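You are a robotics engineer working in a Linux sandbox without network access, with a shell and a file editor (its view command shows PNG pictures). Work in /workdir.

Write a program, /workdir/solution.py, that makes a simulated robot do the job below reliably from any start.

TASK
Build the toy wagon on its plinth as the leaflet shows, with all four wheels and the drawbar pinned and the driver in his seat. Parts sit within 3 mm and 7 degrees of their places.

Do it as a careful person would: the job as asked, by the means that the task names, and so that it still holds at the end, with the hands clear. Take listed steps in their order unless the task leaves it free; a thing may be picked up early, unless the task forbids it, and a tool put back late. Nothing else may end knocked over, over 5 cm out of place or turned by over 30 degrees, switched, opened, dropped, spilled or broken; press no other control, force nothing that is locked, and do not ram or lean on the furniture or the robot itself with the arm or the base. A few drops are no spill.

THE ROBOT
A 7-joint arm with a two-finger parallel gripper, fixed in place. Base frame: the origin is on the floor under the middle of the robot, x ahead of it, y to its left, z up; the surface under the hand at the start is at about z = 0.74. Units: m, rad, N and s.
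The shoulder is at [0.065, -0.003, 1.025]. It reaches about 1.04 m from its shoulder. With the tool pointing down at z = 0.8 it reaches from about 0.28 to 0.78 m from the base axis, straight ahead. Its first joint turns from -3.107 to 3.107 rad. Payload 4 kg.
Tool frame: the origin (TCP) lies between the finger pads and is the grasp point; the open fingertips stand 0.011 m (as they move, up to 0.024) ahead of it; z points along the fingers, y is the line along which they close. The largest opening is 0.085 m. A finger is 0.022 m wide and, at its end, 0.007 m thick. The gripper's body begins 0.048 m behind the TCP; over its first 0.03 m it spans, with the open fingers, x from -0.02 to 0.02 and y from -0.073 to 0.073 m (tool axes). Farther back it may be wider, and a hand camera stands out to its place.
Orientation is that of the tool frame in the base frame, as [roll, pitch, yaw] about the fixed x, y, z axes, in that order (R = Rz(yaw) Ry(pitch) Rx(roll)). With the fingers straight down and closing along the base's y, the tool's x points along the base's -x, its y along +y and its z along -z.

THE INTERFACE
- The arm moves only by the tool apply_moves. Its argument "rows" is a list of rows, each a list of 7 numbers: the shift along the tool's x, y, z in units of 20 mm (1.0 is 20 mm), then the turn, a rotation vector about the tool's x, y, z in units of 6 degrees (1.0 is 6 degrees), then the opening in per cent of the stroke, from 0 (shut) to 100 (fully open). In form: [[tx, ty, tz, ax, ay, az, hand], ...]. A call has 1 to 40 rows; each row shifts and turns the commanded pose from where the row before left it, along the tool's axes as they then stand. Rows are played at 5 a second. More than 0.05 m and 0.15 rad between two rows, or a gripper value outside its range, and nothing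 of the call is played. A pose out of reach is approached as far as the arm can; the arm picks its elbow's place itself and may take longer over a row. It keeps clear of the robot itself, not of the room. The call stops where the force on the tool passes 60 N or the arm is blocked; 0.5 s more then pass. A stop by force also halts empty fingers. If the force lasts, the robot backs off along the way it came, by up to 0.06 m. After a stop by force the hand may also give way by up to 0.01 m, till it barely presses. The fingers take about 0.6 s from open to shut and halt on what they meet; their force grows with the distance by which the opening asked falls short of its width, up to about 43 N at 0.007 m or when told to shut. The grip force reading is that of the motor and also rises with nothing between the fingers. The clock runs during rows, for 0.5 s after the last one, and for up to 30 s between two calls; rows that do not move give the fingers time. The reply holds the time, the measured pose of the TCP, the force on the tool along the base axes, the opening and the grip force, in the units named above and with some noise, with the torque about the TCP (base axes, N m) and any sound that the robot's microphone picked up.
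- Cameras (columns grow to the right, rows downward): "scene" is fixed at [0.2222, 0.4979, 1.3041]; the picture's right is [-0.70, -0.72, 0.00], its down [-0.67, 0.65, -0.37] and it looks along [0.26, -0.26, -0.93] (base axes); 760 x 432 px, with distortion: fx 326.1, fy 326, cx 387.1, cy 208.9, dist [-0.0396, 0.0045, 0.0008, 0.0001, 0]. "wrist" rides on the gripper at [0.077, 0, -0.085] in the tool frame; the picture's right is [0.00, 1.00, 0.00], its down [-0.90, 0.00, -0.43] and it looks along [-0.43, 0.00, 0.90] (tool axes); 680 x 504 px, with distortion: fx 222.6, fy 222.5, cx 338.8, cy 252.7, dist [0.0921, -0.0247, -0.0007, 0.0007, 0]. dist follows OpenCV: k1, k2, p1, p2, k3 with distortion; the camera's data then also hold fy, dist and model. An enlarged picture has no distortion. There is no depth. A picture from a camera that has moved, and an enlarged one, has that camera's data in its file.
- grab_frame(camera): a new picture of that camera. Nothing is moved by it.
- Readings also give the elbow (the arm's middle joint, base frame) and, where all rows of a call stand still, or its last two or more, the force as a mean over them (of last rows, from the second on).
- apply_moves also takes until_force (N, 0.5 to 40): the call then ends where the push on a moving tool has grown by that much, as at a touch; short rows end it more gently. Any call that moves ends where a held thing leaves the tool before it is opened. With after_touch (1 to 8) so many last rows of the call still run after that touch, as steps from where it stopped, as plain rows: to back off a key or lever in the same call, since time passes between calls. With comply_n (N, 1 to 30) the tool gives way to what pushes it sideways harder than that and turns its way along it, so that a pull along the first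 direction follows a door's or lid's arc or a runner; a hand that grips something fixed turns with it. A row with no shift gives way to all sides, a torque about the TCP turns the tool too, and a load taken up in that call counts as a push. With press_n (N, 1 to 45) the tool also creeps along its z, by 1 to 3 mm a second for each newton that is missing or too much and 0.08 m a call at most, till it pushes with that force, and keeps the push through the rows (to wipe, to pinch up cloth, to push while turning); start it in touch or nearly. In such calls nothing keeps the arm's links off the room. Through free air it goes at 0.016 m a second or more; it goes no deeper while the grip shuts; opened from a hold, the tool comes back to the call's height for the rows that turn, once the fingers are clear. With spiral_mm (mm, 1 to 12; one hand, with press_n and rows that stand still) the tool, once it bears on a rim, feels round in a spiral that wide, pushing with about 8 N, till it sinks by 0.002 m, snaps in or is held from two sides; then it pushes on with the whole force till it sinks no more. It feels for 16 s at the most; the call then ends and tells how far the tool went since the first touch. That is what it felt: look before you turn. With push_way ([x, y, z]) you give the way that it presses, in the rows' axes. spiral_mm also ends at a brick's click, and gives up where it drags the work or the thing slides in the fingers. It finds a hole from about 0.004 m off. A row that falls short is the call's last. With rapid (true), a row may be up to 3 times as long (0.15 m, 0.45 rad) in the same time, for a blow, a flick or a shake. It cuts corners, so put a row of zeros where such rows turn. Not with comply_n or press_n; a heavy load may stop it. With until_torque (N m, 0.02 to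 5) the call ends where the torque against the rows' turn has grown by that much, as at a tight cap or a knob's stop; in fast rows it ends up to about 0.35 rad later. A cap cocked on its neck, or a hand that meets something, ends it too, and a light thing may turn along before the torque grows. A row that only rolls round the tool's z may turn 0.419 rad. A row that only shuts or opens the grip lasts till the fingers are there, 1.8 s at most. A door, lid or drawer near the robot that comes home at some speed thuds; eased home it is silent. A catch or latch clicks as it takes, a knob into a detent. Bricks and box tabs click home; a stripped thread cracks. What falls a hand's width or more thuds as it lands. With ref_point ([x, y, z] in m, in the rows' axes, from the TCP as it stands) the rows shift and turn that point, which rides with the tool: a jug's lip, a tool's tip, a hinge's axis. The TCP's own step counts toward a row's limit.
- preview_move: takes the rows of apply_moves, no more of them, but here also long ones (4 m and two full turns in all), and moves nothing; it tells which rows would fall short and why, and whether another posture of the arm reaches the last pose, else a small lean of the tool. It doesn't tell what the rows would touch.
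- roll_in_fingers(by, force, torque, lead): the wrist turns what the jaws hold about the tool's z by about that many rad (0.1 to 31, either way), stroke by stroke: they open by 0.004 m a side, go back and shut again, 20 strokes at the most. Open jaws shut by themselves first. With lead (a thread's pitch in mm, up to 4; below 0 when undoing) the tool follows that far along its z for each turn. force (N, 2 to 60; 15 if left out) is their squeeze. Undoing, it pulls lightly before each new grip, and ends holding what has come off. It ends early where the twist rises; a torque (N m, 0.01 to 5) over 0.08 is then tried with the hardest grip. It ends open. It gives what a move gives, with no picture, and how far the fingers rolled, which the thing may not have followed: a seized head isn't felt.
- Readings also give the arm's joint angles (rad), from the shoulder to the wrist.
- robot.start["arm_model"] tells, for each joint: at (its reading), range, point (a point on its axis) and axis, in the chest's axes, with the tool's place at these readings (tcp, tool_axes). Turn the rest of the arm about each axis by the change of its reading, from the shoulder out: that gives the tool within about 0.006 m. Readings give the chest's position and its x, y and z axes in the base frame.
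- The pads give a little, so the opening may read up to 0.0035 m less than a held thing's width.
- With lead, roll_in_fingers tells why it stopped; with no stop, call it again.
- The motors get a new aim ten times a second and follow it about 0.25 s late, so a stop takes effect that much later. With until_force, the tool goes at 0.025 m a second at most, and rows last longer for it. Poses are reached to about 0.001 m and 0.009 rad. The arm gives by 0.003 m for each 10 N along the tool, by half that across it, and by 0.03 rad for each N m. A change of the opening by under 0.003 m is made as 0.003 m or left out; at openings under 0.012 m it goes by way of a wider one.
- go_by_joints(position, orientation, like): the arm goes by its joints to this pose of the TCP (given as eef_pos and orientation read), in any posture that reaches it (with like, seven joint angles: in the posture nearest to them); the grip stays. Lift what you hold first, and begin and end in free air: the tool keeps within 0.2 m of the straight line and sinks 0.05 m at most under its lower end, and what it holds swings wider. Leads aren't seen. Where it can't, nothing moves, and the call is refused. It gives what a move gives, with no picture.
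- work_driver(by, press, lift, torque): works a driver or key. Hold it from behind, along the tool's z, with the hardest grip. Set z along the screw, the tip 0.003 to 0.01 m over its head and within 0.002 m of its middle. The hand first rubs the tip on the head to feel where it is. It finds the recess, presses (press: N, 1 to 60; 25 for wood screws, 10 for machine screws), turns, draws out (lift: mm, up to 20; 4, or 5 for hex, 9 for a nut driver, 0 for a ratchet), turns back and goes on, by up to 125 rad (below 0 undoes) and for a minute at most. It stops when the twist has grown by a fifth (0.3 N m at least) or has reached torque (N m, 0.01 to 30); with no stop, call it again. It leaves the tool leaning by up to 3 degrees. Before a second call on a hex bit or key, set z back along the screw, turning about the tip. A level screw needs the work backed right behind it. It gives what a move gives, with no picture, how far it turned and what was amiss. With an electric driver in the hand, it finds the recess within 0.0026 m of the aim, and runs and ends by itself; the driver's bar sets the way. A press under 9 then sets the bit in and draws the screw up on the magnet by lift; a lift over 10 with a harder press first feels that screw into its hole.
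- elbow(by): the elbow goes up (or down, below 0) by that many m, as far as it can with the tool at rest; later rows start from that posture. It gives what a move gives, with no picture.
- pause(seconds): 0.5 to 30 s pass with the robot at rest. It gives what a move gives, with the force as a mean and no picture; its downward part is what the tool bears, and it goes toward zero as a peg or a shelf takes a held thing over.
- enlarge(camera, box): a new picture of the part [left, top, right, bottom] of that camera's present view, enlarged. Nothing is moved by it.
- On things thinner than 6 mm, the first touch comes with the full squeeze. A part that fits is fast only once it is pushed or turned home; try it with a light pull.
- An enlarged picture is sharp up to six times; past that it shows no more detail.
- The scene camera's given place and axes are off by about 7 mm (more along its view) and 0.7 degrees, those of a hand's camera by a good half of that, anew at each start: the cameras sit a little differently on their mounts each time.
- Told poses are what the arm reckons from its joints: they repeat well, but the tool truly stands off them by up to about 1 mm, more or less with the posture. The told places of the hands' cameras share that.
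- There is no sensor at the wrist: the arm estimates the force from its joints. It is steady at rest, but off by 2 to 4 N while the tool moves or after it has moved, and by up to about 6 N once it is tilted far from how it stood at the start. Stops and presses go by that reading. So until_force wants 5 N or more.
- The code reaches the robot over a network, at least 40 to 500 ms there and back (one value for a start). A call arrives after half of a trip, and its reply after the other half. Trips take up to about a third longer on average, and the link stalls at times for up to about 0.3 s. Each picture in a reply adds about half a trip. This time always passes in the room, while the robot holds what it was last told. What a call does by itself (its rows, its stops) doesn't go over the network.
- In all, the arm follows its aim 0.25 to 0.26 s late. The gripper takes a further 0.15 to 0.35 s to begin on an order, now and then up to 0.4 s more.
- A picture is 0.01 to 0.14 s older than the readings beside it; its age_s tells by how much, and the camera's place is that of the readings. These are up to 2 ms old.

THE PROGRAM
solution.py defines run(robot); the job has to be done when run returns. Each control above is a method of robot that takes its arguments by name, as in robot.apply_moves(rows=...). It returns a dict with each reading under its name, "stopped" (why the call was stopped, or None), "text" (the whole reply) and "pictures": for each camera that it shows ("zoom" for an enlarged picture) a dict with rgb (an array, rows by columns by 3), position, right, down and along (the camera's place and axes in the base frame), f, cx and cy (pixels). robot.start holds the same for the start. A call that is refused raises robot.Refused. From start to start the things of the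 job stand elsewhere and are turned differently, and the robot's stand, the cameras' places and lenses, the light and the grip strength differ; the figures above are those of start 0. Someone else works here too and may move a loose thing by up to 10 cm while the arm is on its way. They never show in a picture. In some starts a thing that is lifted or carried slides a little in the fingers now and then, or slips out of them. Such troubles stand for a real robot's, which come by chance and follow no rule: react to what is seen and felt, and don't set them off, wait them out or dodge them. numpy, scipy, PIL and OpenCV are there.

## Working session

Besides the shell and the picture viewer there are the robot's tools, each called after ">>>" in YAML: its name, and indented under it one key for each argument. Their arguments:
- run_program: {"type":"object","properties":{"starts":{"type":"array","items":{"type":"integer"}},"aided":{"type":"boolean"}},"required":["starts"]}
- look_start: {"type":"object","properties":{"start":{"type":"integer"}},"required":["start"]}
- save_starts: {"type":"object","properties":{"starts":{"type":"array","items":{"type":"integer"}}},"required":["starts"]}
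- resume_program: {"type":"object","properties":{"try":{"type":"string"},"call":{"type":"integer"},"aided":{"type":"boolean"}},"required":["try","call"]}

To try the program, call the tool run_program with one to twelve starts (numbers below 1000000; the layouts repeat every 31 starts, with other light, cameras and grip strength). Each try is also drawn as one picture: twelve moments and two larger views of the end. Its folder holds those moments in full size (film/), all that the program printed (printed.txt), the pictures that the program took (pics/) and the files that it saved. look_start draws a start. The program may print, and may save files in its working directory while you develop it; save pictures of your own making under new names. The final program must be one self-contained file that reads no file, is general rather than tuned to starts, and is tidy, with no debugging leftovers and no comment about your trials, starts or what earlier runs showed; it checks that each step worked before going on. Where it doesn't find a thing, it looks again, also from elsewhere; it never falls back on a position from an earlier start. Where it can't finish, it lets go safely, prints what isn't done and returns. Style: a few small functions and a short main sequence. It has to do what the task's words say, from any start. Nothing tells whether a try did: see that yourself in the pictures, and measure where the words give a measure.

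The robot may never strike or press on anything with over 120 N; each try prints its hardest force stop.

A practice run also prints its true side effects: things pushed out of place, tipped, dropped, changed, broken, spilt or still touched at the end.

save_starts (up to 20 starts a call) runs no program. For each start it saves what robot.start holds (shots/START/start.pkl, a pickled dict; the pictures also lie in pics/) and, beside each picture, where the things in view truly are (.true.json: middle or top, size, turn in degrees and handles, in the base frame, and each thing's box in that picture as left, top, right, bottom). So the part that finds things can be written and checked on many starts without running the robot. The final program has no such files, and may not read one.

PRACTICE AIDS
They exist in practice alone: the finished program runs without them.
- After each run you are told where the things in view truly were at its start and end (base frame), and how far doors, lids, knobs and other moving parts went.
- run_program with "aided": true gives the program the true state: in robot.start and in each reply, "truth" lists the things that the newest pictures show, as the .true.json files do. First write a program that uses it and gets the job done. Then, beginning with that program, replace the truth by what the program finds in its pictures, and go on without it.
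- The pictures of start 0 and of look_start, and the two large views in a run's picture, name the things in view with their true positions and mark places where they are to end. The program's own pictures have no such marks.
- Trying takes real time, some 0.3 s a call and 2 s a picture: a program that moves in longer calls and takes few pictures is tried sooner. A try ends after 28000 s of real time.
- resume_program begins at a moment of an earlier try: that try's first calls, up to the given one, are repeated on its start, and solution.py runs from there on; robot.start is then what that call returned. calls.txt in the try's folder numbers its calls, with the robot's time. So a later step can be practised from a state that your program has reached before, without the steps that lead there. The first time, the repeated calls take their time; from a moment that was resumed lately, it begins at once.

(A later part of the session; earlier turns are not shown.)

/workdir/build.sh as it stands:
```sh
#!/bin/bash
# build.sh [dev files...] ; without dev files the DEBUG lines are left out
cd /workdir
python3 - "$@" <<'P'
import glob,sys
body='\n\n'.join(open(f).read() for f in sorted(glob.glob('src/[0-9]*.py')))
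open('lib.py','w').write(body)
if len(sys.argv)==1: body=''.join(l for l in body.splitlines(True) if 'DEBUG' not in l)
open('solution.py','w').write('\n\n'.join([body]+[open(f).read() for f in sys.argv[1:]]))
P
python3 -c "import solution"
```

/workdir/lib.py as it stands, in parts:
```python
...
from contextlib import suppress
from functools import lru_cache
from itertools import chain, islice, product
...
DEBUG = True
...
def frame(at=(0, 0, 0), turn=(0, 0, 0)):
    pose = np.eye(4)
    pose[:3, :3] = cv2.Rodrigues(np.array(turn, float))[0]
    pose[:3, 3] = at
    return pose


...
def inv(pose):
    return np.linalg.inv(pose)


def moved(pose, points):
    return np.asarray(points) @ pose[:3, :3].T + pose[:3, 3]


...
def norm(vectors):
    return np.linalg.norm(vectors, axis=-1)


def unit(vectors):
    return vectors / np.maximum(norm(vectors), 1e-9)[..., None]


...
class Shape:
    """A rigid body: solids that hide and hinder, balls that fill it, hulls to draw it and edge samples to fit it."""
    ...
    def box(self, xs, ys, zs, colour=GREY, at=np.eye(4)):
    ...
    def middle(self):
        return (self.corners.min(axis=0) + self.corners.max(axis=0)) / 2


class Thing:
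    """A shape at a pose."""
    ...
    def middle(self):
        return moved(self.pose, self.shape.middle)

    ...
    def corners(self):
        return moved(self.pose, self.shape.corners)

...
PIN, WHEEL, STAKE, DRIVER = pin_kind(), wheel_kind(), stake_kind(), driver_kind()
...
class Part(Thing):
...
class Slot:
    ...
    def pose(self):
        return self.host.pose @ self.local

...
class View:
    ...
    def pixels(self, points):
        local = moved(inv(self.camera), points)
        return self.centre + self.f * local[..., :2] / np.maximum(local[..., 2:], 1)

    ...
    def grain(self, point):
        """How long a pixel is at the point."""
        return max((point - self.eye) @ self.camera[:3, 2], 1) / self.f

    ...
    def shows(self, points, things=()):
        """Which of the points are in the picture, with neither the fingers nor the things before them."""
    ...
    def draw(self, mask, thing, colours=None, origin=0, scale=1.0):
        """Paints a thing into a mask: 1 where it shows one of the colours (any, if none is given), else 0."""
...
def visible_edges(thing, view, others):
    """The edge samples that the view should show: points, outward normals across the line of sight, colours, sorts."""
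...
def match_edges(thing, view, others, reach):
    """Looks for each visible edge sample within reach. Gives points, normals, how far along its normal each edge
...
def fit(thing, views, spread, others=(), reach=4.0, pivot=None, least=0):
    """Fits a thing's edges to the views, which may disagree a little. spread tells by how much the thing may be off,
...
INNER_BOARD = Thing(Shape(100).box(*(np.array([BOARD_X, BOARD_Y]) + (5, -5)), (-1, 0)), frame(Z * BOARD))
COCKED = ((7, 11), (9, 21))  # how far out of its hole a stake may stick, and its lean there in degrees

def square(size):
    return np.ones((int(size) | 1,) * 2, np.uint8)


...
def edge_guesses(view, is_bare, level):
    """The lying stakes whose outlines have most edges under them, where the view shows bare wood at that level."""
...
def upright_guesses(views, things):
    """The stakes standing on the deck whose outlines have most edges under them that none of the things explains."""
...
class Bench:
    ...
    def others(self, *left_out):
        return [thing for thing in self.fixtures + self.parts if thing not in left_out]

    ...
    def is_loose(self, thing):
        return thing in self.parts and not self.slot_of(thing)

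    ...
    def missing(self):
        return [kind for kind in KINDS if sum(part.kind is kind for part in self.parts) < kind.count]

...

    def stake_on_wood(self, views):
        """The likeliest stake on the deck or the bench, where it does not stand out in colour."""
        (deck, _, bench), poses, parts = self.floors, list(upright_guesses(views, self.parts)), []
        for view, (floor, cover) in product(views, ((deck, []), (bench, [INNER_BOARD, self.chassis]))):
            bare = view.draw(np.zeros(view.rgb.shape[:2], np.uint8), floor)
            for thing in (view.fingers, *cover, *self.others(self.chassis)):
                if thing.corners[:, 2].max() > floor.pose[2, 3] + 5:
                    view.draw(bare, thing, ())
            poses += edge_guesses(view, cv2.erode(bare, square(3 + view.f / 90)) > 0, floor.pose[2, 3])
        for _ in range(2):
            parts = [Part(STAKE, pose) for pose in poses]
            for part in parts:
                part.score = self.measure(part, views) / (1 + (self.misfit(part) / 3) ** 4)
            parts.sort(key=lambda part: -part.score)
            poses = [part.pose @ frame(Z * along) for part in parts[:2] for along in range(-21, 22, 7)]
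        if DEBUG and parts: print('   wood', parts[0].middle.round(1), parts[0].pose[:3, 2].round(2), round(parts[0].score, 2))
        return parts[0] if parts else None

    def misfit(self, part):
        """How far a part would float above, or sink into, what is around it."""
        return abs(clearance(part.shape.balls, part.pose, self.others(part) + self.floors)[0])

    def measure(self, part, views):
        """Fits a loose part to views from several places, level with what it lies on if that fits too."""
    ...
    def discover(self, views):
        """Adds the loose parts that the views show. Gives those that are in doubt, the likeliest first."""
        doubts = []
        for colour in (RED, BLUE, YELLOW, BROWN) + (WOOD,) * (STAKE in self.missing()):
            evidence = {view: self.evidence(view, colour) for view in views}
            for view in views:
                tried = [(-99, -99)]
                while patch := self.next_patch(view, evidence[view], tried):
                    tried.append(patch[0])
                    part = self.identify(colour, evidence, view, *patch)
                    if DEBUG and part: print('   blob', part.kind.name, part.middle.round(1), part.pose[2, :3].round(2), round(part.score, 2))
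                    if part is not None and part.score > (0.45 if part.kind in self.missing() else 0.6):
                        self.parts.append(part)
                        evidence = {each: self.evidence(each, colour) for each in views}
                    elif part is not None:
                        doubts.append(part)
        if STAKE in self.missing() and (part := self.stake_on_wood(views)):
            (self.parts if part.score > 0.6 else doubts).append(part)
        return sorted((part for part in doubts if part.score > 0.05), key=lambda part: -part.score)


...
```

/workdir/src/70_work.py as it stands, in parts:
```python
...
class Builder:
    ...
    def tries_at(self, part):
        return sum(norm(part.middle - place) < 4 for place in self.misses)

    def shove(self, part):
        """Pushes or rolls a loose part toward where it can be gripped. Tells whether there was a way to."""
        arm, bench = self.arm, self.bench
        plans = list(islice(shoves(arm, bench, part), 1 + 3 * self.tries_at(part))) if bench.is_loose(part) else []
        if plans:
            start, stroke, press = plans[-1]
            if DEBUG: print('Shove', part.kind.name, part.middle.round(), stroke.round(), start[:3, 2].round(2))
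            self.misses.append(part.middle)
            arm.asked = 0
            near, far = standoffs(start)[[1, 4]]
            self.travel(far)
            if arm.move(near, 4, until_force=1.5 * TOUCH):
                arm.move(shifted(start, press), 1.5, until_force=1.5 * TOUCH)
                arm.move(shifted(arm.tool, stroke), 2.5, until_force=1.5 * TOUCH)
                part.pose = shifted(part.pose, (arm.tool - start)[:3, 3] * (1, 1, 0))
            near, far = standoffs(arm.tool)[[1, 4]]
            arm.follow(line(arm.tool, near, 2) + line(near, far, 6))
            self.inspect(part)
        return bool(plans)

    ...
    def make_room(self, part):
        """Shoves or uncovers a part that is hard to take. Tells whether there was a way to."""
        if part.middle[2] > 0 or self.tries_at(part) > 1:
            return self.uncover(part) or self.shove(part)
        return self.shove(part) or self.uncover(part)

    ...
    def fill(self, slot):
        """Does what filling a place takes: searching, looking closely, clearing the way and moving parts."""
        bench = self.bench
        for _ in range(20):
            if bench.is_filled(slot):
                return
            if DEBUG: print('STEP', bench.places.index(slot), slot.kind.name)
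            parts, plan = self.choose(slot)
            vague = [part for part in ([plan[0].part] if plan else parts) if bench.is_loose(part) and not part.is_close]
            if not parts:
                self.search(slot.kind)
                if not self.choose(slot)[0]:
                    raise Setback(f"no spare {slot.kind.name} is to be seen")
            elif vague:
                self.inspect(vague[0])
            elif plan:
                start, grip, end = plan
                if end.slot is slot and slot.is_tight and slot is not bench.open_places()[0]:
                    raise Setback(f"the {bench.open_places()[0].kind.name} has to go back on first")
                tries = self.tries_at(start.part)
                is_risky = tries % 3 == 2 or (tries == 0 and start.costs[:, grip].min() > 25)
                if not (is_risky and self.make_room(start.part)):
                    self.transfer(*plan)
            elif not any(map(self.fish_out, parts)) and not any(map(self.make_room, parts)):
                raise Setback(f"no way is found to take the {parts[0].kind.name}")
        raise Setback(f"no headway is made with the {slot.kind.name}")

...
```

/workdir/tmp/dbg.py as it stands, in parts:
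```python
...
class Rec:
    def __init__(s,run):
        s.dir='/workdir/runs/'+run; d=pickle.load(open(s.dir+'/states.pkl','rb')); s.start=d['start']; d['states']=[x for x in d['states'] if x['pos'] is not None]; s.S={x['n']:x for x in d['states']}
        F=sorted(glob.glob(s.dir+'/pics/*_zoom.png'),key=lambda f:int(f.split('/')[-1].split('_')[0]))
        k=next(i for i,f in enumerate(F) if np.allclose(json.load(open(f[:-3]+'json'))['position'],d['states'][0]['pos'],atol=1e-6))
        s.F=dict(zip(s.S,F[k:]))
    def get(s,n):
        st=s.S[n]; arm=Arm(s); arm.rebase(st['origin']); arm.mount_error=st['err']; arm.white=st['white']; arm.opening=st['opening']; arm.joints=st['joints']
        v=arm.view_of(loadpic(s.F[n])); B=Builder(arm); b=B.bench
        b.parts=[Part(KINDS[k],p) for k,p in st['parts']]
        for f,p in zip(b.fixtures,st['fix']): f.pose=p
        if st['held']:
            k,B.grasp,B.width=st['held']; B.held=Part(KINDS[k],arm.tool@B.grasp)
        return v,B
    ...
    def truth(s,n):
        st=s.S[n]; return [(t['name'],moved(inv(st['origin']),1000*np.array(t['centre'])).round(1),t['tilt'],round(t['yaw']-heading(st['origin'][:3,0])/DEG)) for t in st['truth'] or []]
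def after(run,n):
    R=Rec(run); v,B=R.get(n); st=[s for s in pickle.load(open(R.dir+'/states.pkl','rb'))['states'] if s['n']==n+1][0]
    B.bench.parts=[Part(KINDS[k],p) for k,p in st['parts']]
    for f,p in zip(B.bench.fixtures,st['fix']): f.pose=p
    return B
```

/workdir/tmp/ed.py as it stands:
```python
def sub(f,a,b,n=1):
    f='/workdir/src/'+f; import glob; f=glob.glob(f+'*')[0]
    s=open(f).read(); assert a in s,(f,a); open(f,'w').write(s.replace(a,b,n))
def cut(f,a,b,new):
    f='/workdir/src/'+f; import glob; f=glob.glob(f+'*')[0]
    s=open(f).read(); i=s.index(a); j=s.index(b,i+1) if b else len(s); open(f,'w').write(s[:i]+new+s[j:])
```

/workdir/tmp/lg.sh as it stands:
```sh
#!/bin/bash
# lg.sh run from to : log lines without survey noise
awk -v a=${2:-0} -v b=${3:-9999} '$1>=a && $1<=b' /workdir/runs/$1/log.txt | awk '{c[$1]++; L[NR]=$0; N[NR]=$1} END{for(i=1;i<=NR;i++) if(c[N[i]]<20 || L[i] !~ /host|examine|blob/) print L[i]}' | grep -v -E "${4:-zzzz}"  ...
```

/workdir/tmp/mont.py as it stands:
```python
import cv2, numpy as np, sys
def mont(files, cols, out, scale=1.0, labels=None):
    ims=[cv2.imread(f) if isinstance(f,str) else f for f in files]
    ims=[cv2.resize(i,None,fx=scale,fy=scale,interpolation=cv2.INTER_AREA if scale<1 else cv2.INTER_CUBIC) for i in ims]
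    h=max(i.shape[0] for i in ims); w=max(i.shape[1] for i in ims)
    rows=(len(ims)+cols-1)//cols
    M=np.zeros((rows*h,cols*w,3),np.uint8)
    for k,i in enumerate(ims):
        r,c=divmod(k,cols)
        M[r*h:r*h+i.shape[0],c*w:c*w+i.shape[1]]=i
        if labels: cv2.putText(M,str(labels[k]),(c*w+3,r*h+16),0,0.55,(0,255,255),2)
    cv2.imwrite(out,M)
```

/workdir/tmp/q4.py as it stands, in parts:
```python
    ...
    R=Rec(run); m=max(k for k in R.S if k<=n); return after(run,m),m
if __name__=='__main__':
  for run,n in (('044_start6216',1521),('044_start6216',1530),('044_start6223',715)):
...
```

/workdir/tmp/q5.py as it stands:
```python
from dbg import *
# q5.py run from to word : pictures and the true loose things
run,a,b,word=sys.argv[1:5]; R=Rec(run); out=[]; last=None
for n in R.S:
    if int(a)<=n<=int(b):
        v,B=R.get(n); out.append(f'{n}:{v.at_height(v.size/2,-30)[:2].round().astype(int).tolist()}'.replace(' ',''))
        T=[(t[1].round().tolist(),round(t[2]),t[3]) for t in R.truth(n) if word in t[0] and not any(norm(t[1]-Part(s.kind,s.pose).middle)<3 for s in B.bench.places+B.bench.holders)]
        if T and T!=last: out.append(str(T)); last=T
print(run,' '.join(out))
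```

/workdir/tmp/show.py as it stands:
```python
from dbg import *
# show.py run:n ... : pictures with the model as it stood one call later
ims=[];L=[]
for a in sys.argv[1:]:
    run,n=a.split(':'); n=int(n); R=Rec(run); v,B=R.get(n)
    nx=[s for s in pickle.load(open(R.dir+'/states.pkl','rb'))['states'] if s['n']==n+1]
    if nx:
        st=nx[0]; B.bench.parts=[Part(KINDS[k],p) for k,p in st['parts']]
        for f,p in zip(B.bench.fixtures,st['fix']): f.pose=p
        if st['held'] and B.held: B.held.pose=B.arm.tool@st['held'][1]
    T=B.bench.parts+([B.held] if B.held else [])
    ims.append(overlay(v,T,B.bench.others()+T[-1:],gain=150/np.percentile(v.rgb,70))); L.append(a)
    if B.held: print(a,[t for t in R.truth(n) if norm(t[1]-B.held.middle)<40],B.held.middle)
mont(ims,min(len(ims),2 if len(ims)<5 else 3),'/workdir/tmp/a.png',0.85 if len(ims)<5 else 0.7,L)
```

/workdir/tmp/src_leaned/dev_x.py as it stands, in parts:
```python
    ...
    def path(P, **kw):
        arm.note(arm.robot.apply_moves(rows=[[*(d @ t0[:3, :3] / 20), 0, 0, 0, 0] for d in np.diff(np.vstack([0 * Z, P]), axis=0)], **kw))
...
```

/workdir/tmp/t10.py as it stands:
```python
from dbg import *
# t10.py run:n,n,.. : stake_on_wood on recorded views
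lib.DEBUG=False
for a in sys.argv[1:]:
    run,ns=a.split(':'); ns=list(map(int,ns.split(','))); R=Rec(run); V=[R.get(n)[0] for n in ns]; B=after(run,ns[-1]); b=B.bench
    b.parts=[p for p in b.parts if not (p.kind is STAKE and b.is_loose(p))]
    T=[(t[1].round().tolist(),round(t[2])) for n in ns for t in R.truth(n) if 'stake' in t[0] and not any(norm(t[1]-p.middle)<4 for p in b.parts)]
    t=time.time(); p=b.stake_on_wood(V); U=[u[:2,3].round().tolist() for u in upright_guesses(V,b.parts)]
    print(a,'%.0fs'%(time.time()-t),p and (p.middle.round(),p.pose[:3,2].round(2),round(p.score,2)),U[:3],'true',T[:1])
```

View /workdir/tmp/a.png

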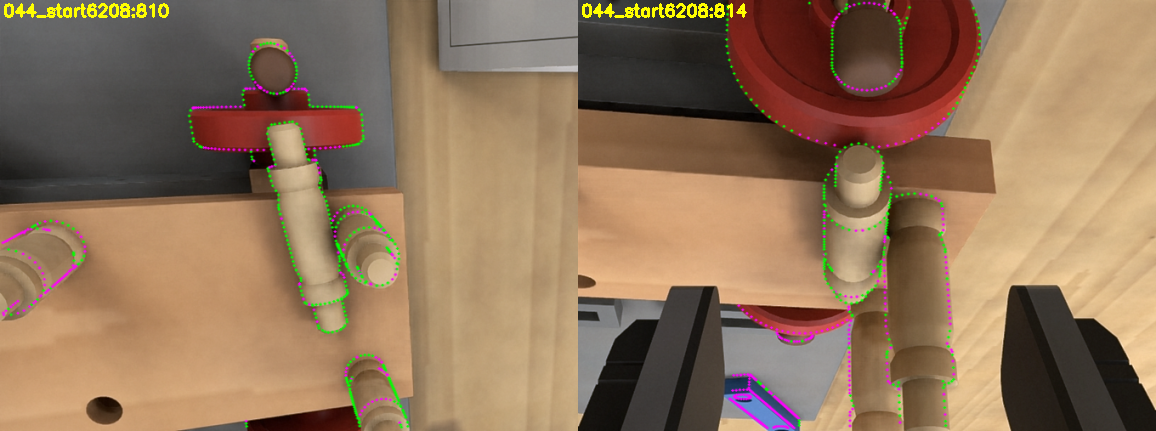

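```bash
cd /workdir/tmp && export OMP_NUM_THREADS=1 && python3 - <<'E'
from ed import *
sub('70','''                tries = self.tries_at(start.part)
                is_risky = tries % 3 == 2 or (tries == 0 and start.costs[:, grip].min() > 25)
                if not (is_risky and self.make_room(start.part)):
''','''                if not (self.is_risky(start, grip) and self.make_room(start.part)):
''')
sub('70','''    def shove(self, part):''','''    def is_risky(self, station, grip):
        """Whether room had better be made first: for a cramped grip, a slight one on the deck, or after two misses."""
        tries, cost = self.tries_at(station.part), station.costs[:, grip].min()
        cost += 4 * station.kind.costs[grip] * (station.part.middle[2] > 0)
        return tries % 3 == 2 or (tries == 0 and cost > 25)

    def shove(self, part):''')
E
./lg.sh 044_start6202 660 900 'track|blob|wood' | cut -c1-100 | awk '{printf "%s; ", $0}' | cut -c1-7000
```

```text
 660 shut 14.7 of 15 [-0.6 0.3 -0.5] [0.8 2.5 -0.2];  664 Setback: MADE stake;  682 STEP 11 stake;  682 route 11.6 [([4, 346, -60], 7, [83, -28, -12])];  684 host [-2. 0.8 0.8] 0.02 0.73;  684 examine stake [3. 346. -59.] [-0.3 0.5 0.3] 0.93;  688 shut 14.7 of 15 [-0.6 -0.2 0.5] [2.7 2.3 0.5];  692 (loose [1.4 0.5 -1.9] [-0.3 0.5 -0.1] 0.84 0.89;  692 in hand [-0. 0.5 -0.2] [-0.2 1.5 -0.3] 0.89 1;  692 host [1.1 0.3 0. ] 0.25 0.82;  695 stopped: row 7: force;  695 pushed [10.2 0.7 0.1] of 12 [-0.6 3.5 0.3];  697 stopped: row 6: force;  697 pushed [5.3 0.7 0.4] of 12 [-0.7 3. -5.2];  699 (loose [1.5 -0.2 -2.6] [0.5 -2.2 0.1] 0.8 0.8;  699 in hand [-0.4 -0.2 -0.4] [0.6 -0.5 0.4] 0.8 1;  699 host [-0.6 2.6 -0. ] -1.78 0.26;  700 host [-0.5 1.6 0. ] -0.79 0.26;  702 (loose [1.5 2.3 -1. ] [-1.9 -1.1 -1.7] 0.68 0.52;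  702 in hand [1.5 2.3 -1. ] [-1.9 -1.1 -1.7] 0.68 1;  702 host [1.5 -1.1 -0. ] -0.66 0.2;  703 host [-1.5 -1.1 0. ] 1.76 0.15;  706 stopped: row 10: force;  706 pushed [12. 3.5 0.5] of 12 [-0.3 0.4 2. ];  708 pushed [2.9 3.2 0.4] of 12 [0.4 1.2 6.6];  712 host [-2. 2.2 0. ] -0.79 0.47;  712 examine stake [83. -27. -12.] [7.6 2.1 7.9] 0.93;  716 host [-0.2 1.9 0. ] -0.86 0.51;  716 examine stake [81. -27. -12.] [8.6 1.6 7.5] 0.88;  716 STEP 11 stake;  716 route 9.1 [([81, -26, -3], 7, [81, -27, -12])];  718 host [-1.1 2.1 -0. ] -0.86 0.43;  718 examine stake [81. -27. -12.] [7.2 0.8 7.5] 0.88;  718 Setback: things have moved at the stake;  732 host [-0.3 2. 0. ] -0.12 0.36;  732 examine wheel [63. 61. -28.] [-1.2 3. 8.2] 0.9;  737 host [-0.6 0.9 0. ] -0.89 0.51;  737 examine wheel [62. 60. -28.] [-1.2 1.1 7.6] 0.96;  737 host [-0.3 2.1 0. ] -0.14 0.35;  737 examine wheel [60. -61. -28.] [-0.5 0.4 2.6] 0.22;  741 host [-0.4 0.8 -0. ] -0.67 0.36;  741 examine wheel [60. -61. -28.] [-0.7 2.8 2.9] 0.4;  741 host [-0.3 2.1 0. ] -0.14 0.33;  741 examine wheel [-62. 62. -28.] [-0.4 3.2 8.2] 0.93;  745 host [-0.2 1.2 0. ] -0.78 0.52;  745 examine wheel [-61. 63. -28.] [-1.7 1.2 7.7] 0.93;  745 host [-0.4 2. 0. ] -0.16 0.34;  745 examine wheel [-63. -58. -28.] [-0.2 0.9 4. ] 0.6;  745 host [-0.4 2. 0. ] -0.16 0.34;  745 examine linchpin [63. 78. -48.] [-1.4 1. 1.2] 0.62;  745 host [-0.4 2. 0. ] -0.17 0.34;  745 examine linchpin [61. -77. -48.] [16.8 2.7 5.4] 0.49;  749 host [0.1 1. -0. ] -0.73 0.38;  749 examine linchpin [61. -77. -48.] [16.9 2.8 6.5] 0.82;  749 host [-0.4 1.9 0. ] -0.17 0.33;  749 examine linchpin [-61. 80. -48.] [-0.7 2.5 3.6] 0.56;  753 host [0. 1.1 0. ] -0.79 0.59;  753 examine linchpin [-61. 79. -48.] [-6.1 1.3 2.7] 0.78;  753 host [-0.4 2. 0. ] -0.15 0.32;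  753 examine linchpin [-63. -76. -48.] [16.5 1.2 3.4] 0.59;  757 host [-0.9 0.5 -0. ] -0.69 0.35;  757 examine linchpin [-63. -76. -48.] [16.8 1.5 4. ] 0.8;  757 host [-0.5 1.9 0. ] -0.15 0.32;  757 examine drawbar [-88. 2. -22.] [0. 4.5 7.4] 0.85;  761 host [0.5 2.8 -0. ] -0.36 0.62;  761 examine drawbar [-87. 3. -22.] [1.7 1.9 7.5] 0.79;  761 host [-0.5 1.9 0. ] -0.11 0.33;  761 examine linchpin [-87. 3. -26.] [5.4 0. 4.1] 0.75;  765 host [-0.4 2.6 -0. ] -0.69 0.48;  765 examine linchpin [-87. 3. -26.] [1.4 1.9 6.9] 0.87;  765 host [-0.5 1.9 0. ] -0.11 0.33;  765 examine stake [83. 30. -12.] [1.1 1.4 6.7] 0.89;  769 host [-0.3 1.1 0.1] -0.78 0.49;  769 examine stake [83. 30. -12.] [0.1 2. 1.6] 0.5;  769 host [-0.5 1.9 0. ] -0.1 0.33;  769 examine stake [82. -26. -12.] [6.5 3.3 7.6] 0.74;  773 host [-0. 1.3 0. ] -0.66 0.35;  773 examine stake [82. -26. -12.] [7.2 0.7 7.7] 0.85;  793 STEP 0 wheel;  793 route 9.7 [([63, 62, -29], 2, [63, 63, -28])];  795 host [-1. 2.5 0.1] -1.04 0.84;  795 examine wheel [62. 62. -28.] [-2.6 2. 7.9] 1;  799 shut 57.5 of 58 [0.4 0.1 -0.6] [0.9 2.5 3.4];  800 pushed [-0.4 0.9 0.2] of 39.5 [0.6 3. 1.8];  804 host [-0.4 -0.1 0. ] -0.43 0.87;  804 examine wheel [62. 60. -28.] [0.2 0.3 0. ] 0.98;  804 STEP 1 wheel;  853 Setback: no spare wheel is to be seen;  882 host [-0.2 0.6 -0. ] -0.31 0.91;  882 examine stake [82. 28. -12.] [6.4 1.2 13.1] 0.61;  882 host [0.1 0.2 -0. ] -0.29 0.93;  882 examine stake [82. -28. -12.] [0.1 0.2 0.4] 0.93;  890 STEP 6 linchpin; 
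```

```bash
cd /workdir/tmp && export OMP_NUM_THREADS=1 && python3 q5.py 044_start6202 660 720 stake;  ./lg.sh 044_start6202 664 682 'track|host|examine' | cut -c1-100; grep -E "^ (6[678][0-9]) .*wood" ../runs/044_start6202/log.txt; python3 show.py 044_start6202:668 044_start6202:676 044_start6202:678 044_start6202:692 044_start6202:730 044_start6202:732 2>&1 | tail -1
```

```text
044_start6202 666:[-33,-313] [([68.0, -29.0, 7.0], 90, -59)] 668:[-34,-103] 670:[-34,106] 673:[-33,317] 676:[134,-159] [([-43.0, 345.0, -26.0], 0, -89), ([1.0, 345.0, -26.0], 0, -89), ([68.0, -29.0, 7.0], 90, -59)] 678:[124,-177] 680:[-47,-9] 682:[-48,9] 684:[-4,346] 692:[55,-28] [([83.0, -27.0, 41.0], 1, -89), ([55.0, -13.0, 8.0], 90, -52)] 699:[53,-27] [([81.0, -25.0, 42.0], 4, -88), ([-22.0, 79.0, -34.0], 38, -212), ([77.0, 34.0, 33.0], 6, -119)] 700:[0,4] [([81.0, -25.0, 43.0], 4, -88), ([-22.0, 79.0, -34.0], 38, -212), ([77.0, 34.0, 33.0], 6, -119)] 702:[54,-32] [([84.0, -28.0, 43.0], 6, -87), ([-21.0, 76.0, -35.0], 40, -213), ([80.0, 31.0, 29.0], 8, -120)] 703:[-1,5] [([84.0, -28.0, 43.0], 6, -87), ([-20.0, 65.0, -46.0], 67, -211), ([80.0, 31.0, 30.0], 8, -120)] 712:[64,-30] [([81.0, -21.0, 31.0], 8, -78), ([-20.0, 66.0, -46.0], 67, -207), ([81.0, 34.0, 24.0], 8, -138)] 714:[81,-48] 716:[81,-11] 718:[42,-27] 720:[-32,-313]
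 664 Setback: MADE stake
 673 wood [116.6 -161.2 -56.5] [-0.14 -0.95 0.28] 0.53
 678 wood [131.7 -96.9 -67.6] [0.01 -1. 0. ] 0.39
 682 wood [118.9 -83.8 -61.9] [0.02 -1. -0.03] 0.61
 682 STEP 11 stake
 682 route 11.6 [([4, 346, -60], 7, [83, -28, -12])]
 673    wood [ 116.6 -161.2  -56.5] [-0.14 -0.95  0.28] 0.53
 678    wood [131.7 -96.9 -67.6] [ 0.01 -1.    0.  ] 0.39
 682    wood [118.9 -83.8 -61.9] [ 0.02 -1.   -0.03] 0.61
044_start6202:692 [('turned stake', array([ 83.2, -27. ,  40.7]), 1, -89)] [ 82.3  -28.01  39.59]
```

View /workdir/tmp/a.png

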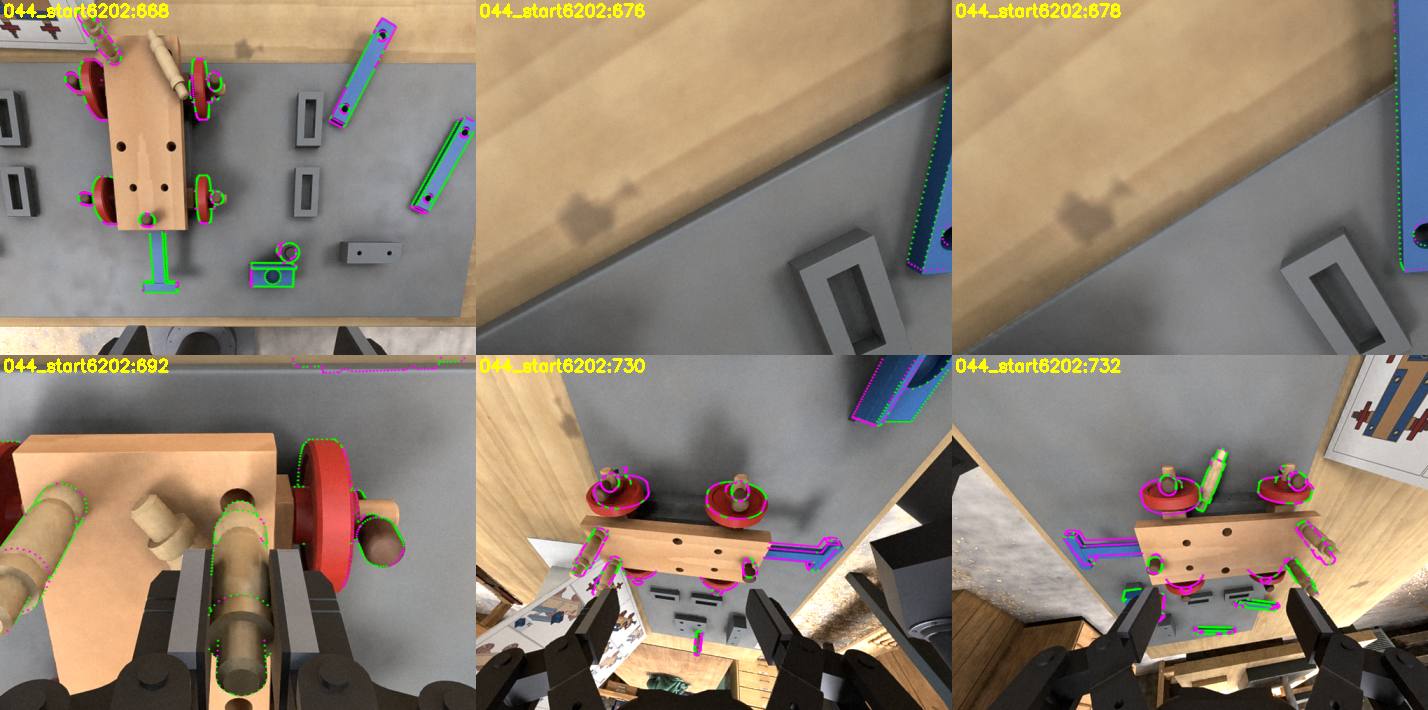

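```bash
cd /workdir/tmp && export OMP_NUM_THREADS=1 && cat > mkw.py <<'E'
from dbg import *
import re,os
lib.DEBUG=False
cases=[]
for d in sorted(glob.glob('/workdir/runs/0[34][0-9]_start*')):
    if not os.path.exists(d+'/log.txt') or not os.path.exists(d+'/states.pkl'): continue
    N=sorted({int(l.split()[0]) for l in open(d+'/log.txt') if re.match(r' *\d+ +wood',l)})
    if not N: continue
    run=d.split('/')[-1]
    try: R=Rec(run)
    except Exception as e: print(run,e); continue
    K=list(R.S)
    for n in N:
        if n not in K: continue
        i=K.index(n); z=[moved(inv(R.S[k]['origin']),1000*R.S[k]['pos'])[2] for k in K[max(i-3,0):i+1]]
        ns=K[i-3:i+1] if min(z)>270 and len(z)==4 else K[i-1:i+1] if K[i-1] not in N and n-K[i-1]<5 else [n]
        try: B=after(run,n)
        except Exception: continue
        b=B.bench; T=[]
        for k in ns:
            for t in R.truth(k):
                if 'stake' in t[0] and not any(norm(t[1]-Part(s.kind,s.pose).middle)<14 for s in b.places+b.holders if s.kind is STAKE) and not any(norm(t[1]-q[0])<5 for q in T): T.append((t[1],t[2]))
        cases.append((run,ns,T))
pickle.dump(cases,open('wood_cases.pkl','wb'))
import collections
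C=collections.Counter((r,)+tuple((tuple((t[0]/10).round().astype(int).tolist()),round(t[1])) for t in T) for r,ns,T in cases)
for k,v in C.items(): print(k,v)
print(len(cases))
E
python3 mkw.py
```

```text
('035_start8', ((-1, 1, 1), 90)) 8
('036_start10', ((12, 14, -7), 90)) 11
('036_start26', ((1, 23, -5), 73)) 2
('036_start26', ((2, 0, 1), 90)) 2
('036_start5', ((4, 16, -5), 106)) 12
('036_start5', ((-2, 16, -5), 102), ((4, 16, -5), 106)) 3
('041_start10', ((-4, 3, 1), 90), ((7, -3, 1), 90)) 5
('041_start10', ((7, -3, 1), 90)) 1
('041_start21', ((-2, -6, -4), 117), ((-1, 15, -6), 90), ((16, -19, -7), 90)) 1
('041_start21', ((-2, -6, -4), 117), ((16, -19, -7), 90)) 1
('044_start3104', ((54, -33, -7), 90)) 113
('044_start3104', ((4, 1, 1), 90), ((54, -33, -7), 90)) 4
('044_start6202', ((7, -3, 1), 90)) 3
('044_start6205', ((5, 11, -6), 90), ((23, 5, -7), 90), ((21, 2, -7), 90)) 4
('044_start6205', ((6, 10, -6), 90), ((23, 5, -7), 90), ((21, 2, -7), 90)) 1
('044_start6205', ((6, 10, -6), 90), ((23, 4, -7), 90), ((21, 1, -7), 90)) 3
('044_start6205', ((-17, 9, -6), 90), ((23, 4, -7), 90), ((21, 1, -7), 90)) 1
('044_start6205', ((-1, 0, 1), 90), ((23, 4, -7), 90), ((21, 1, -7), 90)) 1
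('044_start6205', ((-1, 0, 1), 90), ((24, 4, -7), 90), ((22, 0, -7), 90)) 1
('044_start6205', ((-1, 0, 1), 90), ((24, 3, -7), 90), ((22, 0, -7), 90)) 4
('044_start6205', ((24, 3, -7), 90), ((22, 0, -7), 90)) 1
('044_start6205', ((24, 3, -7), 90)) 1
('044_start6205', ((25, 2, -7), 90)) 1
('044_start6205', ((-1, -4, 3), 0)) 16
('044_start6205', ((-1, -4, 3), 0), ((3, -4, 1), 90)) 1
('044_start6205', ((3, -4, 1), 90)) 3
('044_start6208', ((7, 3, 1), 90)) 11
('044_start6208', ((56, 3, -7), 90), ((1, -10, -5), 90)) 2
('044_start6208', ((56, 3, -7), 90), ((4, -27, -6), 90)) 1
('044_start6208', ((56, 3, -7), 90)) 78
('044_start6213', ((16, 1, -7), 90)) 3
('044_start6213', ((2, 7, -5), 90)) 2
('044_start6216', ((4, 2, 1), 90)) 1
('044_start6216', ((-1, 14, -5), 90), ((4, 2, 1), 90)) 1
('044_start6216', ((3, -5, -3), 155), ((12, 15, -7), 90)) 3
('044_start6216', ((3, -5, -3), 141), ((12, 15, -7), 90)) 3
('044_start6216', ((3, -5, -3), 142), ((12, 15, -7), 90)) 2
('044_start6219', ((11, -3, -6), 90)) 2
('044_start6219', ((-2, -2, 3), 0)) 86
('044_start6230', ((19, -4, -7), 90)) 5
('044_start6230', ((-1, -1, 1), 90), ((19, -4, -7), 90)) 2
406
```

```bash
cd /workdir && ./build.sh && cd tmp && export OMP_NUM_THREADS=1 && cat > w1.py <<'E'
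from dbg import *
import collections
from multiprocessing import Pool
lib.DEBUG=False
def on_wood(t): return t[0][2]>0 or (t[0][2]<-64 and t[0][0]<330)
def load(run,ns):
    R=Rec(run); V=[R.get(n)[0] for n in ns]; b=after(run,ns[-1]).bench
    b.parts=[p for p in b.parts if not (p.kind is STAKE and b.is_loose(p) and (p.middle[2]>0 or p.middle[0]>112))]
    return V,b
def cands(self,views,grow):
    (deck,_,bench)=self.floors; out=[]
    wide=Thing(Shape(100).box((-125,125),(-65,65),(-1,0)),frame())
    for floor,cover in ((wide if grow else deck,[]),(bench,[INNER_BOARD,self.chassis])):
        poses=[]
        for view in views:
            bare=view.draw(np.zeros(view.rgb.shape[:2],np.uint8),floor)
            for thing in (view.fingers,*cover,*self.others(self.chassis)):
                if thing.corners[:,2].max()>floor.pose[2,3]+(-5 if grow and not cover else 5): view.draw(bare,thing,())
            if grow and not cover:
                for q in view.pixels(visible_edges(self.chassis,view,())[0]): cv2.circle(bare,tuple(np.round(q).astype(int).tolist()),int(1/view.grain(self.chassis.middle)),0,-1)
            poses+=edge_guesses(view,cv2.erode(bare,square(3+view.f/90))>0,floor.pose[2,3])
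        for _ in range(2):
            parts=[Part(STAKE,p) for p in poses]
            for p in parts: p.score=self.measure(p,views)/(1+(self.misfit(p)/3)**4)
            parts.sort(key=lambda p:-p.score)
            poses=[p.pose@frame(Z*a) for p in parts[:2] for a in range(-21,22,7)]
        out+=parts
    return out
def groups(p,V,b):
    M=[match_edges(p,v,b.others(),0.6) for v in V]; pts,out,g,f,gr=(np.concatenate(c) for c in zip(*M))
    ok=f&(np.abs(g)<0.6+0.8*gr); ax=p.pose[:3,2]; side=unit(np.cross(ax,Z)); a=np.abs(out@ax)>0.6; s=out@side>0; end=np.abs((pts-p.middle)@ax)>21.5
    m=lambda k: ok[k].sum()/max(k.sum(),1)
    return np.array([m(a),min(m(~a&s),m(~a&~s)),m(end),len(ok)])
def one(c):
    run,ns,T=c; V,b=load(run,ns); T=[t for t in T if on_wood(t) and t[1]>45 and any(v.shows(np.array([t[0]]),b.others())[0] for v in V)]; res=[]
    for grow in (0,1):
        P=cands(b,V,grow); res.append([(p.middle,p.score,any(norm(p.middle-t[0])<5 for t in T),groups(p,V,b)) for p in P if p.score>0.25])
    return run,ns,T,res
if __name__=='__main__':
    cases=pickle.load(open('wood_cases.pkl','rb')); C=collections.Counter(); sel=[]
    for r,ns,T in cases:
        k=(r,)+tuple(tuple((t[0]/40).round().tolist()) for t in T); C[k]+=1
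        if C[k]<=6: sel.append((r,ns,T))
    print(len(sel))
    with Pool(2) as p: R=p.map(one,sel,1)
    pickle.dump(R,open('w1.pkl','wb'))
E
time python3 w1.py
```

```text
117
Still running in the background as job /tmp/bash_jobs.1000/a42f3e1c5602 (pid 12911).
```

```bash
cd /workdir/tmp && cat > w2.py <<'E'
import pickle,numpy as np
np.set_printoptions(precision=2,suppress=True)
R=pickle.load(open('w1.pkl','rb'))
for g in (0,1):
    pos=[r for r in R if r[2]]; print('grow',g,'cases',len(pos),'true among cands',sum(any(c[2] for c in r[3][g]) for r in pos),'>0.6',sum(any(c[2] and c[1]>0.6 for c in r[3][g]) for r in pos))
for r in R:
    if r[2] and not all(any(c[2] and c[1]>0.6 for c in r[3][g]) for g in (0,1)): print(r[0],r[1],[t[0].round().tolist() for t in r[2]],[round(float(max([c[1] for c in r[3][g] if c[2]],default=0)),2) for g in (0,1)])
TP=[max((c for c in r[3][1] if c[2]),key=lambda c:c[1]) for r in R if any(c[2] for c in r[3][1])]
FP=[max((c for c in r[3][1] if all(np.linalg.norm(c[0]-t[0])>45 for t in r[2])),key=lambda c:c[1],default=None) for r in R]; FP=[c for c in FP if c and c[1]>0.4]
for n,L in (('TP',TP),('FP',FP)):
    A=np.array([[c[1],*c[3]] for c in L]); print(n,len(L)); print(np.percentile(A,[0,5,25,50,75,95,100],axis=0).T)
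E
python3 w2.py
```

```text
grow 0 cases 45 true among cands 39 >0.6 33
grow 1 cases 45 true among cands 40 >0.6 35
035_start8 [668, 670, 672, 674] [[-14.0, 14.0, 7.0]] [0.52, 0.0]
041_start10 [535, 537, 539, 541] [[-39.0, 27.0, 8.0], [65.0, -30.0, 7.0]] [0.0, 0.0]
041_start10 [544, 546] [[-39.0, 27.0, 8.0]] [0.0, 0.0]
041_start10 [581, 583] [[65.0, -30.0, 7.0]] [0.95, 0.46]
044_start6202 [666, 668, 670, 673] [[68.0, -29.0, 7.0]] [0.42, 0.75]
044_start6202 [680, 682] [[68.0, -29.0, 7.0]] [0.38, 0.73]
044_start6205 [1271, 1273] [[29.0, -39.0, 8.0]] [0.0, 0.33]
044_start6208 [704, 706, 708, 710] [[73.0, 29.0, 8.0]] [0.0, 0.79]
044_start6208 [716, 718] [[73.0, 29.0, 8.0]] [0.0, 0.0]
044_start6208 [779, 781, 783, 785] [[67.0, 28.0, 8.0]] [0.0, 0.0]
044_start6213 [711, 713, 715, 718] [[162.0, 5.0, -67.0]] [0.48, 0.48]
044_start6213 [721, 723] [[162.0, 5.0, -67.0]] [0.53, 0.53]
044_start6230 [680, 682] [[190.0, -36.0, -67.0]] [0.56, 0.56]
TP 40
[[  0.33   0.48   0.75   0.88   0.91   0.93   0.95]
 [  0.24   0.47   0.77   0.86   0.9    0.95   0.96]
 [  0.15   0.24   0.68   0.91   0.94   0.97   1.  ]
 [  0.43   0.48   0.78   0.89   0.92   0.96   0.98]
 [136.   165.1  244.25 271.   273.25 277.05 280.  ]]
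FP 41
[[  0.4    0.42   0.47   0.5    0.56   0.61   0.68]
 [  0.03   0.06   0.16   0.23   0.29   0.43   0.56]
 [  0.     0.12   0.35   0.47   0.63   0.69   0.75]
 [  0.11   0.18   0.23   0.28   0.37   0.46   0.63]
 [ 56.    99.   137.   234.   368.   377.   400.  ]]
```

```bash
cd /workdir/tmp && export OMP_NUM_THREADS=1 && python3 show.py 041_start10:539 041_start10:544 041_start10:581 044_start6208:716 044_start6208:781 044_start6213:721 2>&1 | tail -1
```

```text
(no output)
```

View /workdir/tmp/a.png

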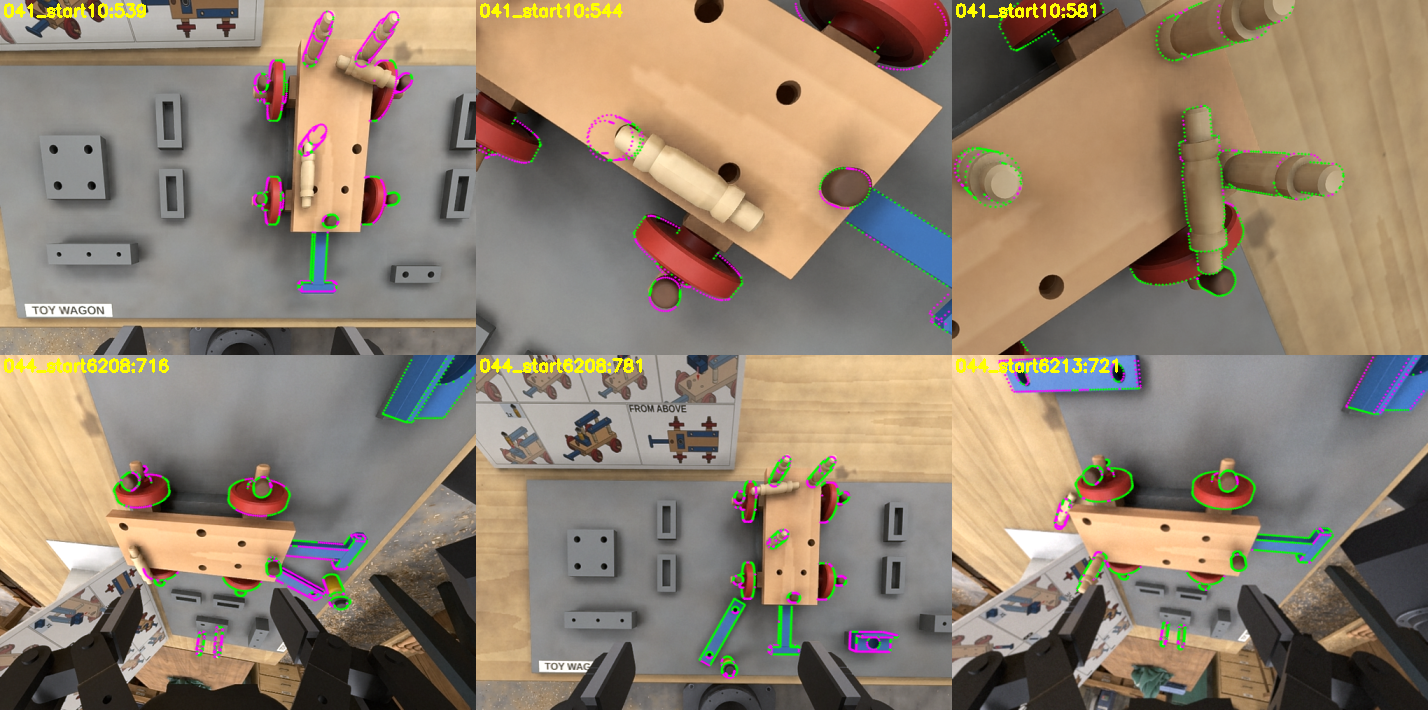

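```bash
cd /workdir/tmp && export OMP_NUM_THREADS=1 && grep -n "class Shape" -A32 ../src/20_shapes.py | head -60
```

```text
8:class Shape:
9-    """A rigid body: solids that hide and hinder, balls that fill it, hulls to draw it and edge samples to fit it."""
10-
11-    def __init__(self, step=1.5):
12-        self.step = step
13-        self.solids, self.hulls = [], []
14-        self.balls, self.corners = np.zeros((0, 4)), np.zeros((0, 3))
15-        self.edges = np.zeros((0, 14))  # point, tangent, the normals of both faces, colour, sort of edge
16-
17-    def add_edges(self, points, tangents, one, other, colour, sort):
18-        columns = np.broadcast_arrays(points, tangents, one, other)
19-        self.edges = np.vstack([self.edges, np.hstack([*columns, np.tile([colour, sort], (len(points), 1))])])
20-
21-    def add_solid(self, pose, half, is_round, corners, colour):
22-        self.solids.append((pose, half, is_round))
23-        self.hulls.append((corners, colour))
24-        self.corners = np.vstack([self.corners, corners])
25-        radius = half.min()
26-        room = (half - radius) * ((0.7, 0.7, 1) if is_round else 1)
27-        grid = [np.linspace(-r, r, min(int(np.ceil(1.3 * r / radius)) + 1, 16)) for r in room]
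28-        inner = [[*moved(pose, centre), radius] for centre in product(*grid)]
29-        outer = [[*corner, 0] for corner in corners[::2 if is_round else 1]]
30-        self.balls = np.vstack([self.balls, inner, outer])
31-
32-    def box(self, xs, ys, zs, colour=GREY, at=np.eye(4)):
33-        low, high = np.sort([xs, ys, zs]).T
34-        half, pose = (high - low) / 2, at @ frame((high + low) / 2)
35-        self.add_solid(pose, half, False, moved(pose, CORNERS * half), colour)
36-        for k, i, j in product(range(3), (-1, 1), (-1, 1)):
37-            along, one, other = np.roll(pose[:3, :3].T, -k, axis=0) * [[1], [i], [j]]
38-            a, b, c = np.roll(half, -k)
39-            points = pose[:3, 3] + one * b + other * c + np.outer(middles(2 * a, self.step) * a, along)
40-            self.add_edges(points, along, one, other, colour, CREASE)
```

```bash
cd /workdir/tmp && export OMP_NUM_THREADS=1 && python3 - <<'E'
from ed import *
cut('50','    def stake_on_wood(self, views):','    def misfit(','''    def bare(self, view, floor, cover):
        """Where the view shows a floor, with nothing known before it and no edge of the chassis."""
        bare = view.draw(np.zeros(view.rgb.shape[:2], np.uint8), floor)
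        for thing in (view.fingers, *cover, *self.others(self.chassis)):
            if thing.corners[:, 2].max() > floor.pose[2, 3] + 5:
                view.draw(bare, thing, ())
        for pixel in view.pixels(visible_edges(self.chassis, view, ())[0]):
            cv2.circle(bare, np.int32(pixel + 0.5).tolist(), int(1 / view.grain(self.chassis.middle)) % 9, 0, -1)
        return cv2.erode(bare, square(3 + view.f / 90)) > 0

    def stakes_on_wood(self, views):
        """The likeliest stake on the deck and that on the bench, where they do not stand out in colour."""
        for floor, cover in ((WIDE_DECK, []), (self.floors[2], [INNER_BOARD, self.chassis])):
            poses = [] if cover else list(upright_guesses(views, self.parts))
            for view in views:
                poses += edge_guesses(view, self.bare(view, floor, cover), floor.pose[2, 3])
            for _ in range(2):
                parts = [Part(STAKE, pose) for pose in poses]
                for part in parts:
                    whole = self.measure(part, views)
                    _, ends = fit(Thing(STAKE_ENDS, part.pose), views, [0.1] * 6, self.others(), reach=1)
                    part.score = min(whole, ends) / (1 + (self.misfit(part) / 3) ** 4)
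                parts.sort(key=lambda part: -part.score)
                poses = [part.pose @ frame(Z * along) for part in parts[:2] for along in range(-21, 22, 7)]
            if DEBUG and parts: print('   wood', parts[0].middle.round(1), parts[0].pose[:3, 2].round(2), round(parts[0].score, 2))
            yield from parts[:1]

''')
sub('50','int(1 / view.grain(self.chassis.middle)) % 9, 0, -1)','int(view.f / norm(view.eye)), 0, -1)')
sub('50','''        if STAKE in self.missing() and (part := self.stake_on_wood(views)):
            (self.parts if part.score > 0.6 else doubts).append(part)
''','''        for part in self.stakes_on_wood(views) if STAKE in self.missing() else ():
            (self.parts if part.score > 0.6 and STAKE in self.missing() else doubts).append(part)
''')
sub('50','COCKED = ','''WIDE_DECK = Thing(Shape(100).box((-125, 125), (-65, 65), (-1, 0)), frame())
STAKE_ENDS = copy(STAKE.shape)  # its long sides alone may be any straight edge
STAKE_ENDS.edges = STAKE.shape.edges[np.abs(STAKE.shape.edges[:, 2] - 34) > 21.5]
COCKED = ''')
sub('10','from functools','from copy import copy\nfrom functools')
E
cd .. && ./build.sh && cd tmp && cat > w3.py <<'E'
from w1 import *
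def one(c):
    run,ns,T=c[:3]; V,b=load(run,ns); t=time.time()
    P=list(b.stakes_on_wood(V))
    return run,ns,T,[(p.middle,p.score,any(norm(p.middle-t[0])<5 for t in T)) for p in P],time.time()-t
if __name__=='__main__':
    sel=pickle.load(open('w1.pkl','rb'))
    if len(sys.argv)>1: sel=[c for c in sel if any(t[0][2]>0 for t in c[2])]
    with Pool(2) as p: R=p.map(one,sel,1)
    pickle.dump(R,open('w3.pkl','wb'))
    pos=[r for r in R if r[2]]; print(len(pos),sum(any(c[2] and c[1]>0.6 for c in r[3]) for r in pos),'time',np.percentile([r[4] for r in R],[50,100]))
    for r in pos:
        if not any(c[2] and c[1]>0.6 for c in r[3]): print(r[0],r[1],[t[0].round().tolist() for t in r[2]],[(c[0].round().tolist(),round(float(c[1]),2)) for c in r[3]])
    print('FP',[(r[0][4:],r[1][-1],c[0].round().tolist(),round(float(c[1]),2)) for r in R for c in r[3] if not c[2] and c[1]>0.48 and abs(c[0][2]-34)>2])
E
time timeout 570 python3 w3.py
```

```text
45 34 time [ 4.6  22.66]
035_start8 [631, 633, 635, 637] [[-14.0, 14.0, 7.0]] [([-13.0, 15.0, 7.0], 0.59), ([99.0, 452.0, -68.0], 0.36)]
035_start8 [668, 670, 672, 674] [[-14.0, 14.0, 7.0]] [([-23.0, 12.0, 10.0], 0.42), ([96.0, 446.0, -60.0], 0.36)]
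041_start10 [535, 537, 539, 541] [[-39.0, 27.0, 8.0], [65.0, -30.0, 7.0]] [([58.0, -15.0, 7.0], 0.35), ([125.0, -79.0, -68.0], 0.32)]
041_start10 [544, 546] [[-39.0, 27.0, 8.0]] [([-42.0, 23.0, 7.0], 0.31)]
044_start6202 [666, 668, 670, 673] [[68.0, -29.0, 7.0]] [([67.0, -27.0, 12.0], 0.49), ([89.0, 450.0, -68.0], 0.34)]
044_start6205 [1008, 1010] [[-7.0, -2.0, 7.0]] [([-13.0, -21.0, 34.0], 0.39)]
044_start6205 [1271, 1273] [[29.0, -39.0, 8.0]] [([31.0, -44.0, 15.0], 0.35)]
044_start6208 [716, 718] [[73.0, 29.0, 8.0]] [([70.0, 29.0, 7.0], 0.47), ([118.0, -128.0, -63.0], 0.34)]
044_start6208 [779, 781, 783, 785] [[67.0, 28.0, 8.0]] [([69.0, 28.0, 7.0], 0.6), ([116.0, -137.0, -56.0], 0.32)]
044_start6213 [721, 723] [[162.0, 5.0, -67.0]] [([69.0, 55.0, 7.0], 0.35), ([162.0, 4.0, -68.0], 0.53)]
044_start6230 [680, 682] [[190.0, -36.0, -67.0]] [([-86.0, -48.0, 14.0], 0.26), ([159.0, -29.0, -68.0], 0.5)]
FP [('start6202', 673, [67.0, -27.0, 12.0], 0.49), ('start6216', 1530, [30.0, -50.0, -8.0], 0.49), ('start6230', 674, [8.0, -448.0, -68.0], 0.54), ('start6230', 682, [159.0, -29.0, -68.0], 0.5)]
real	7m20.341s
user	14m4.552s
sys	0m18.202s
```

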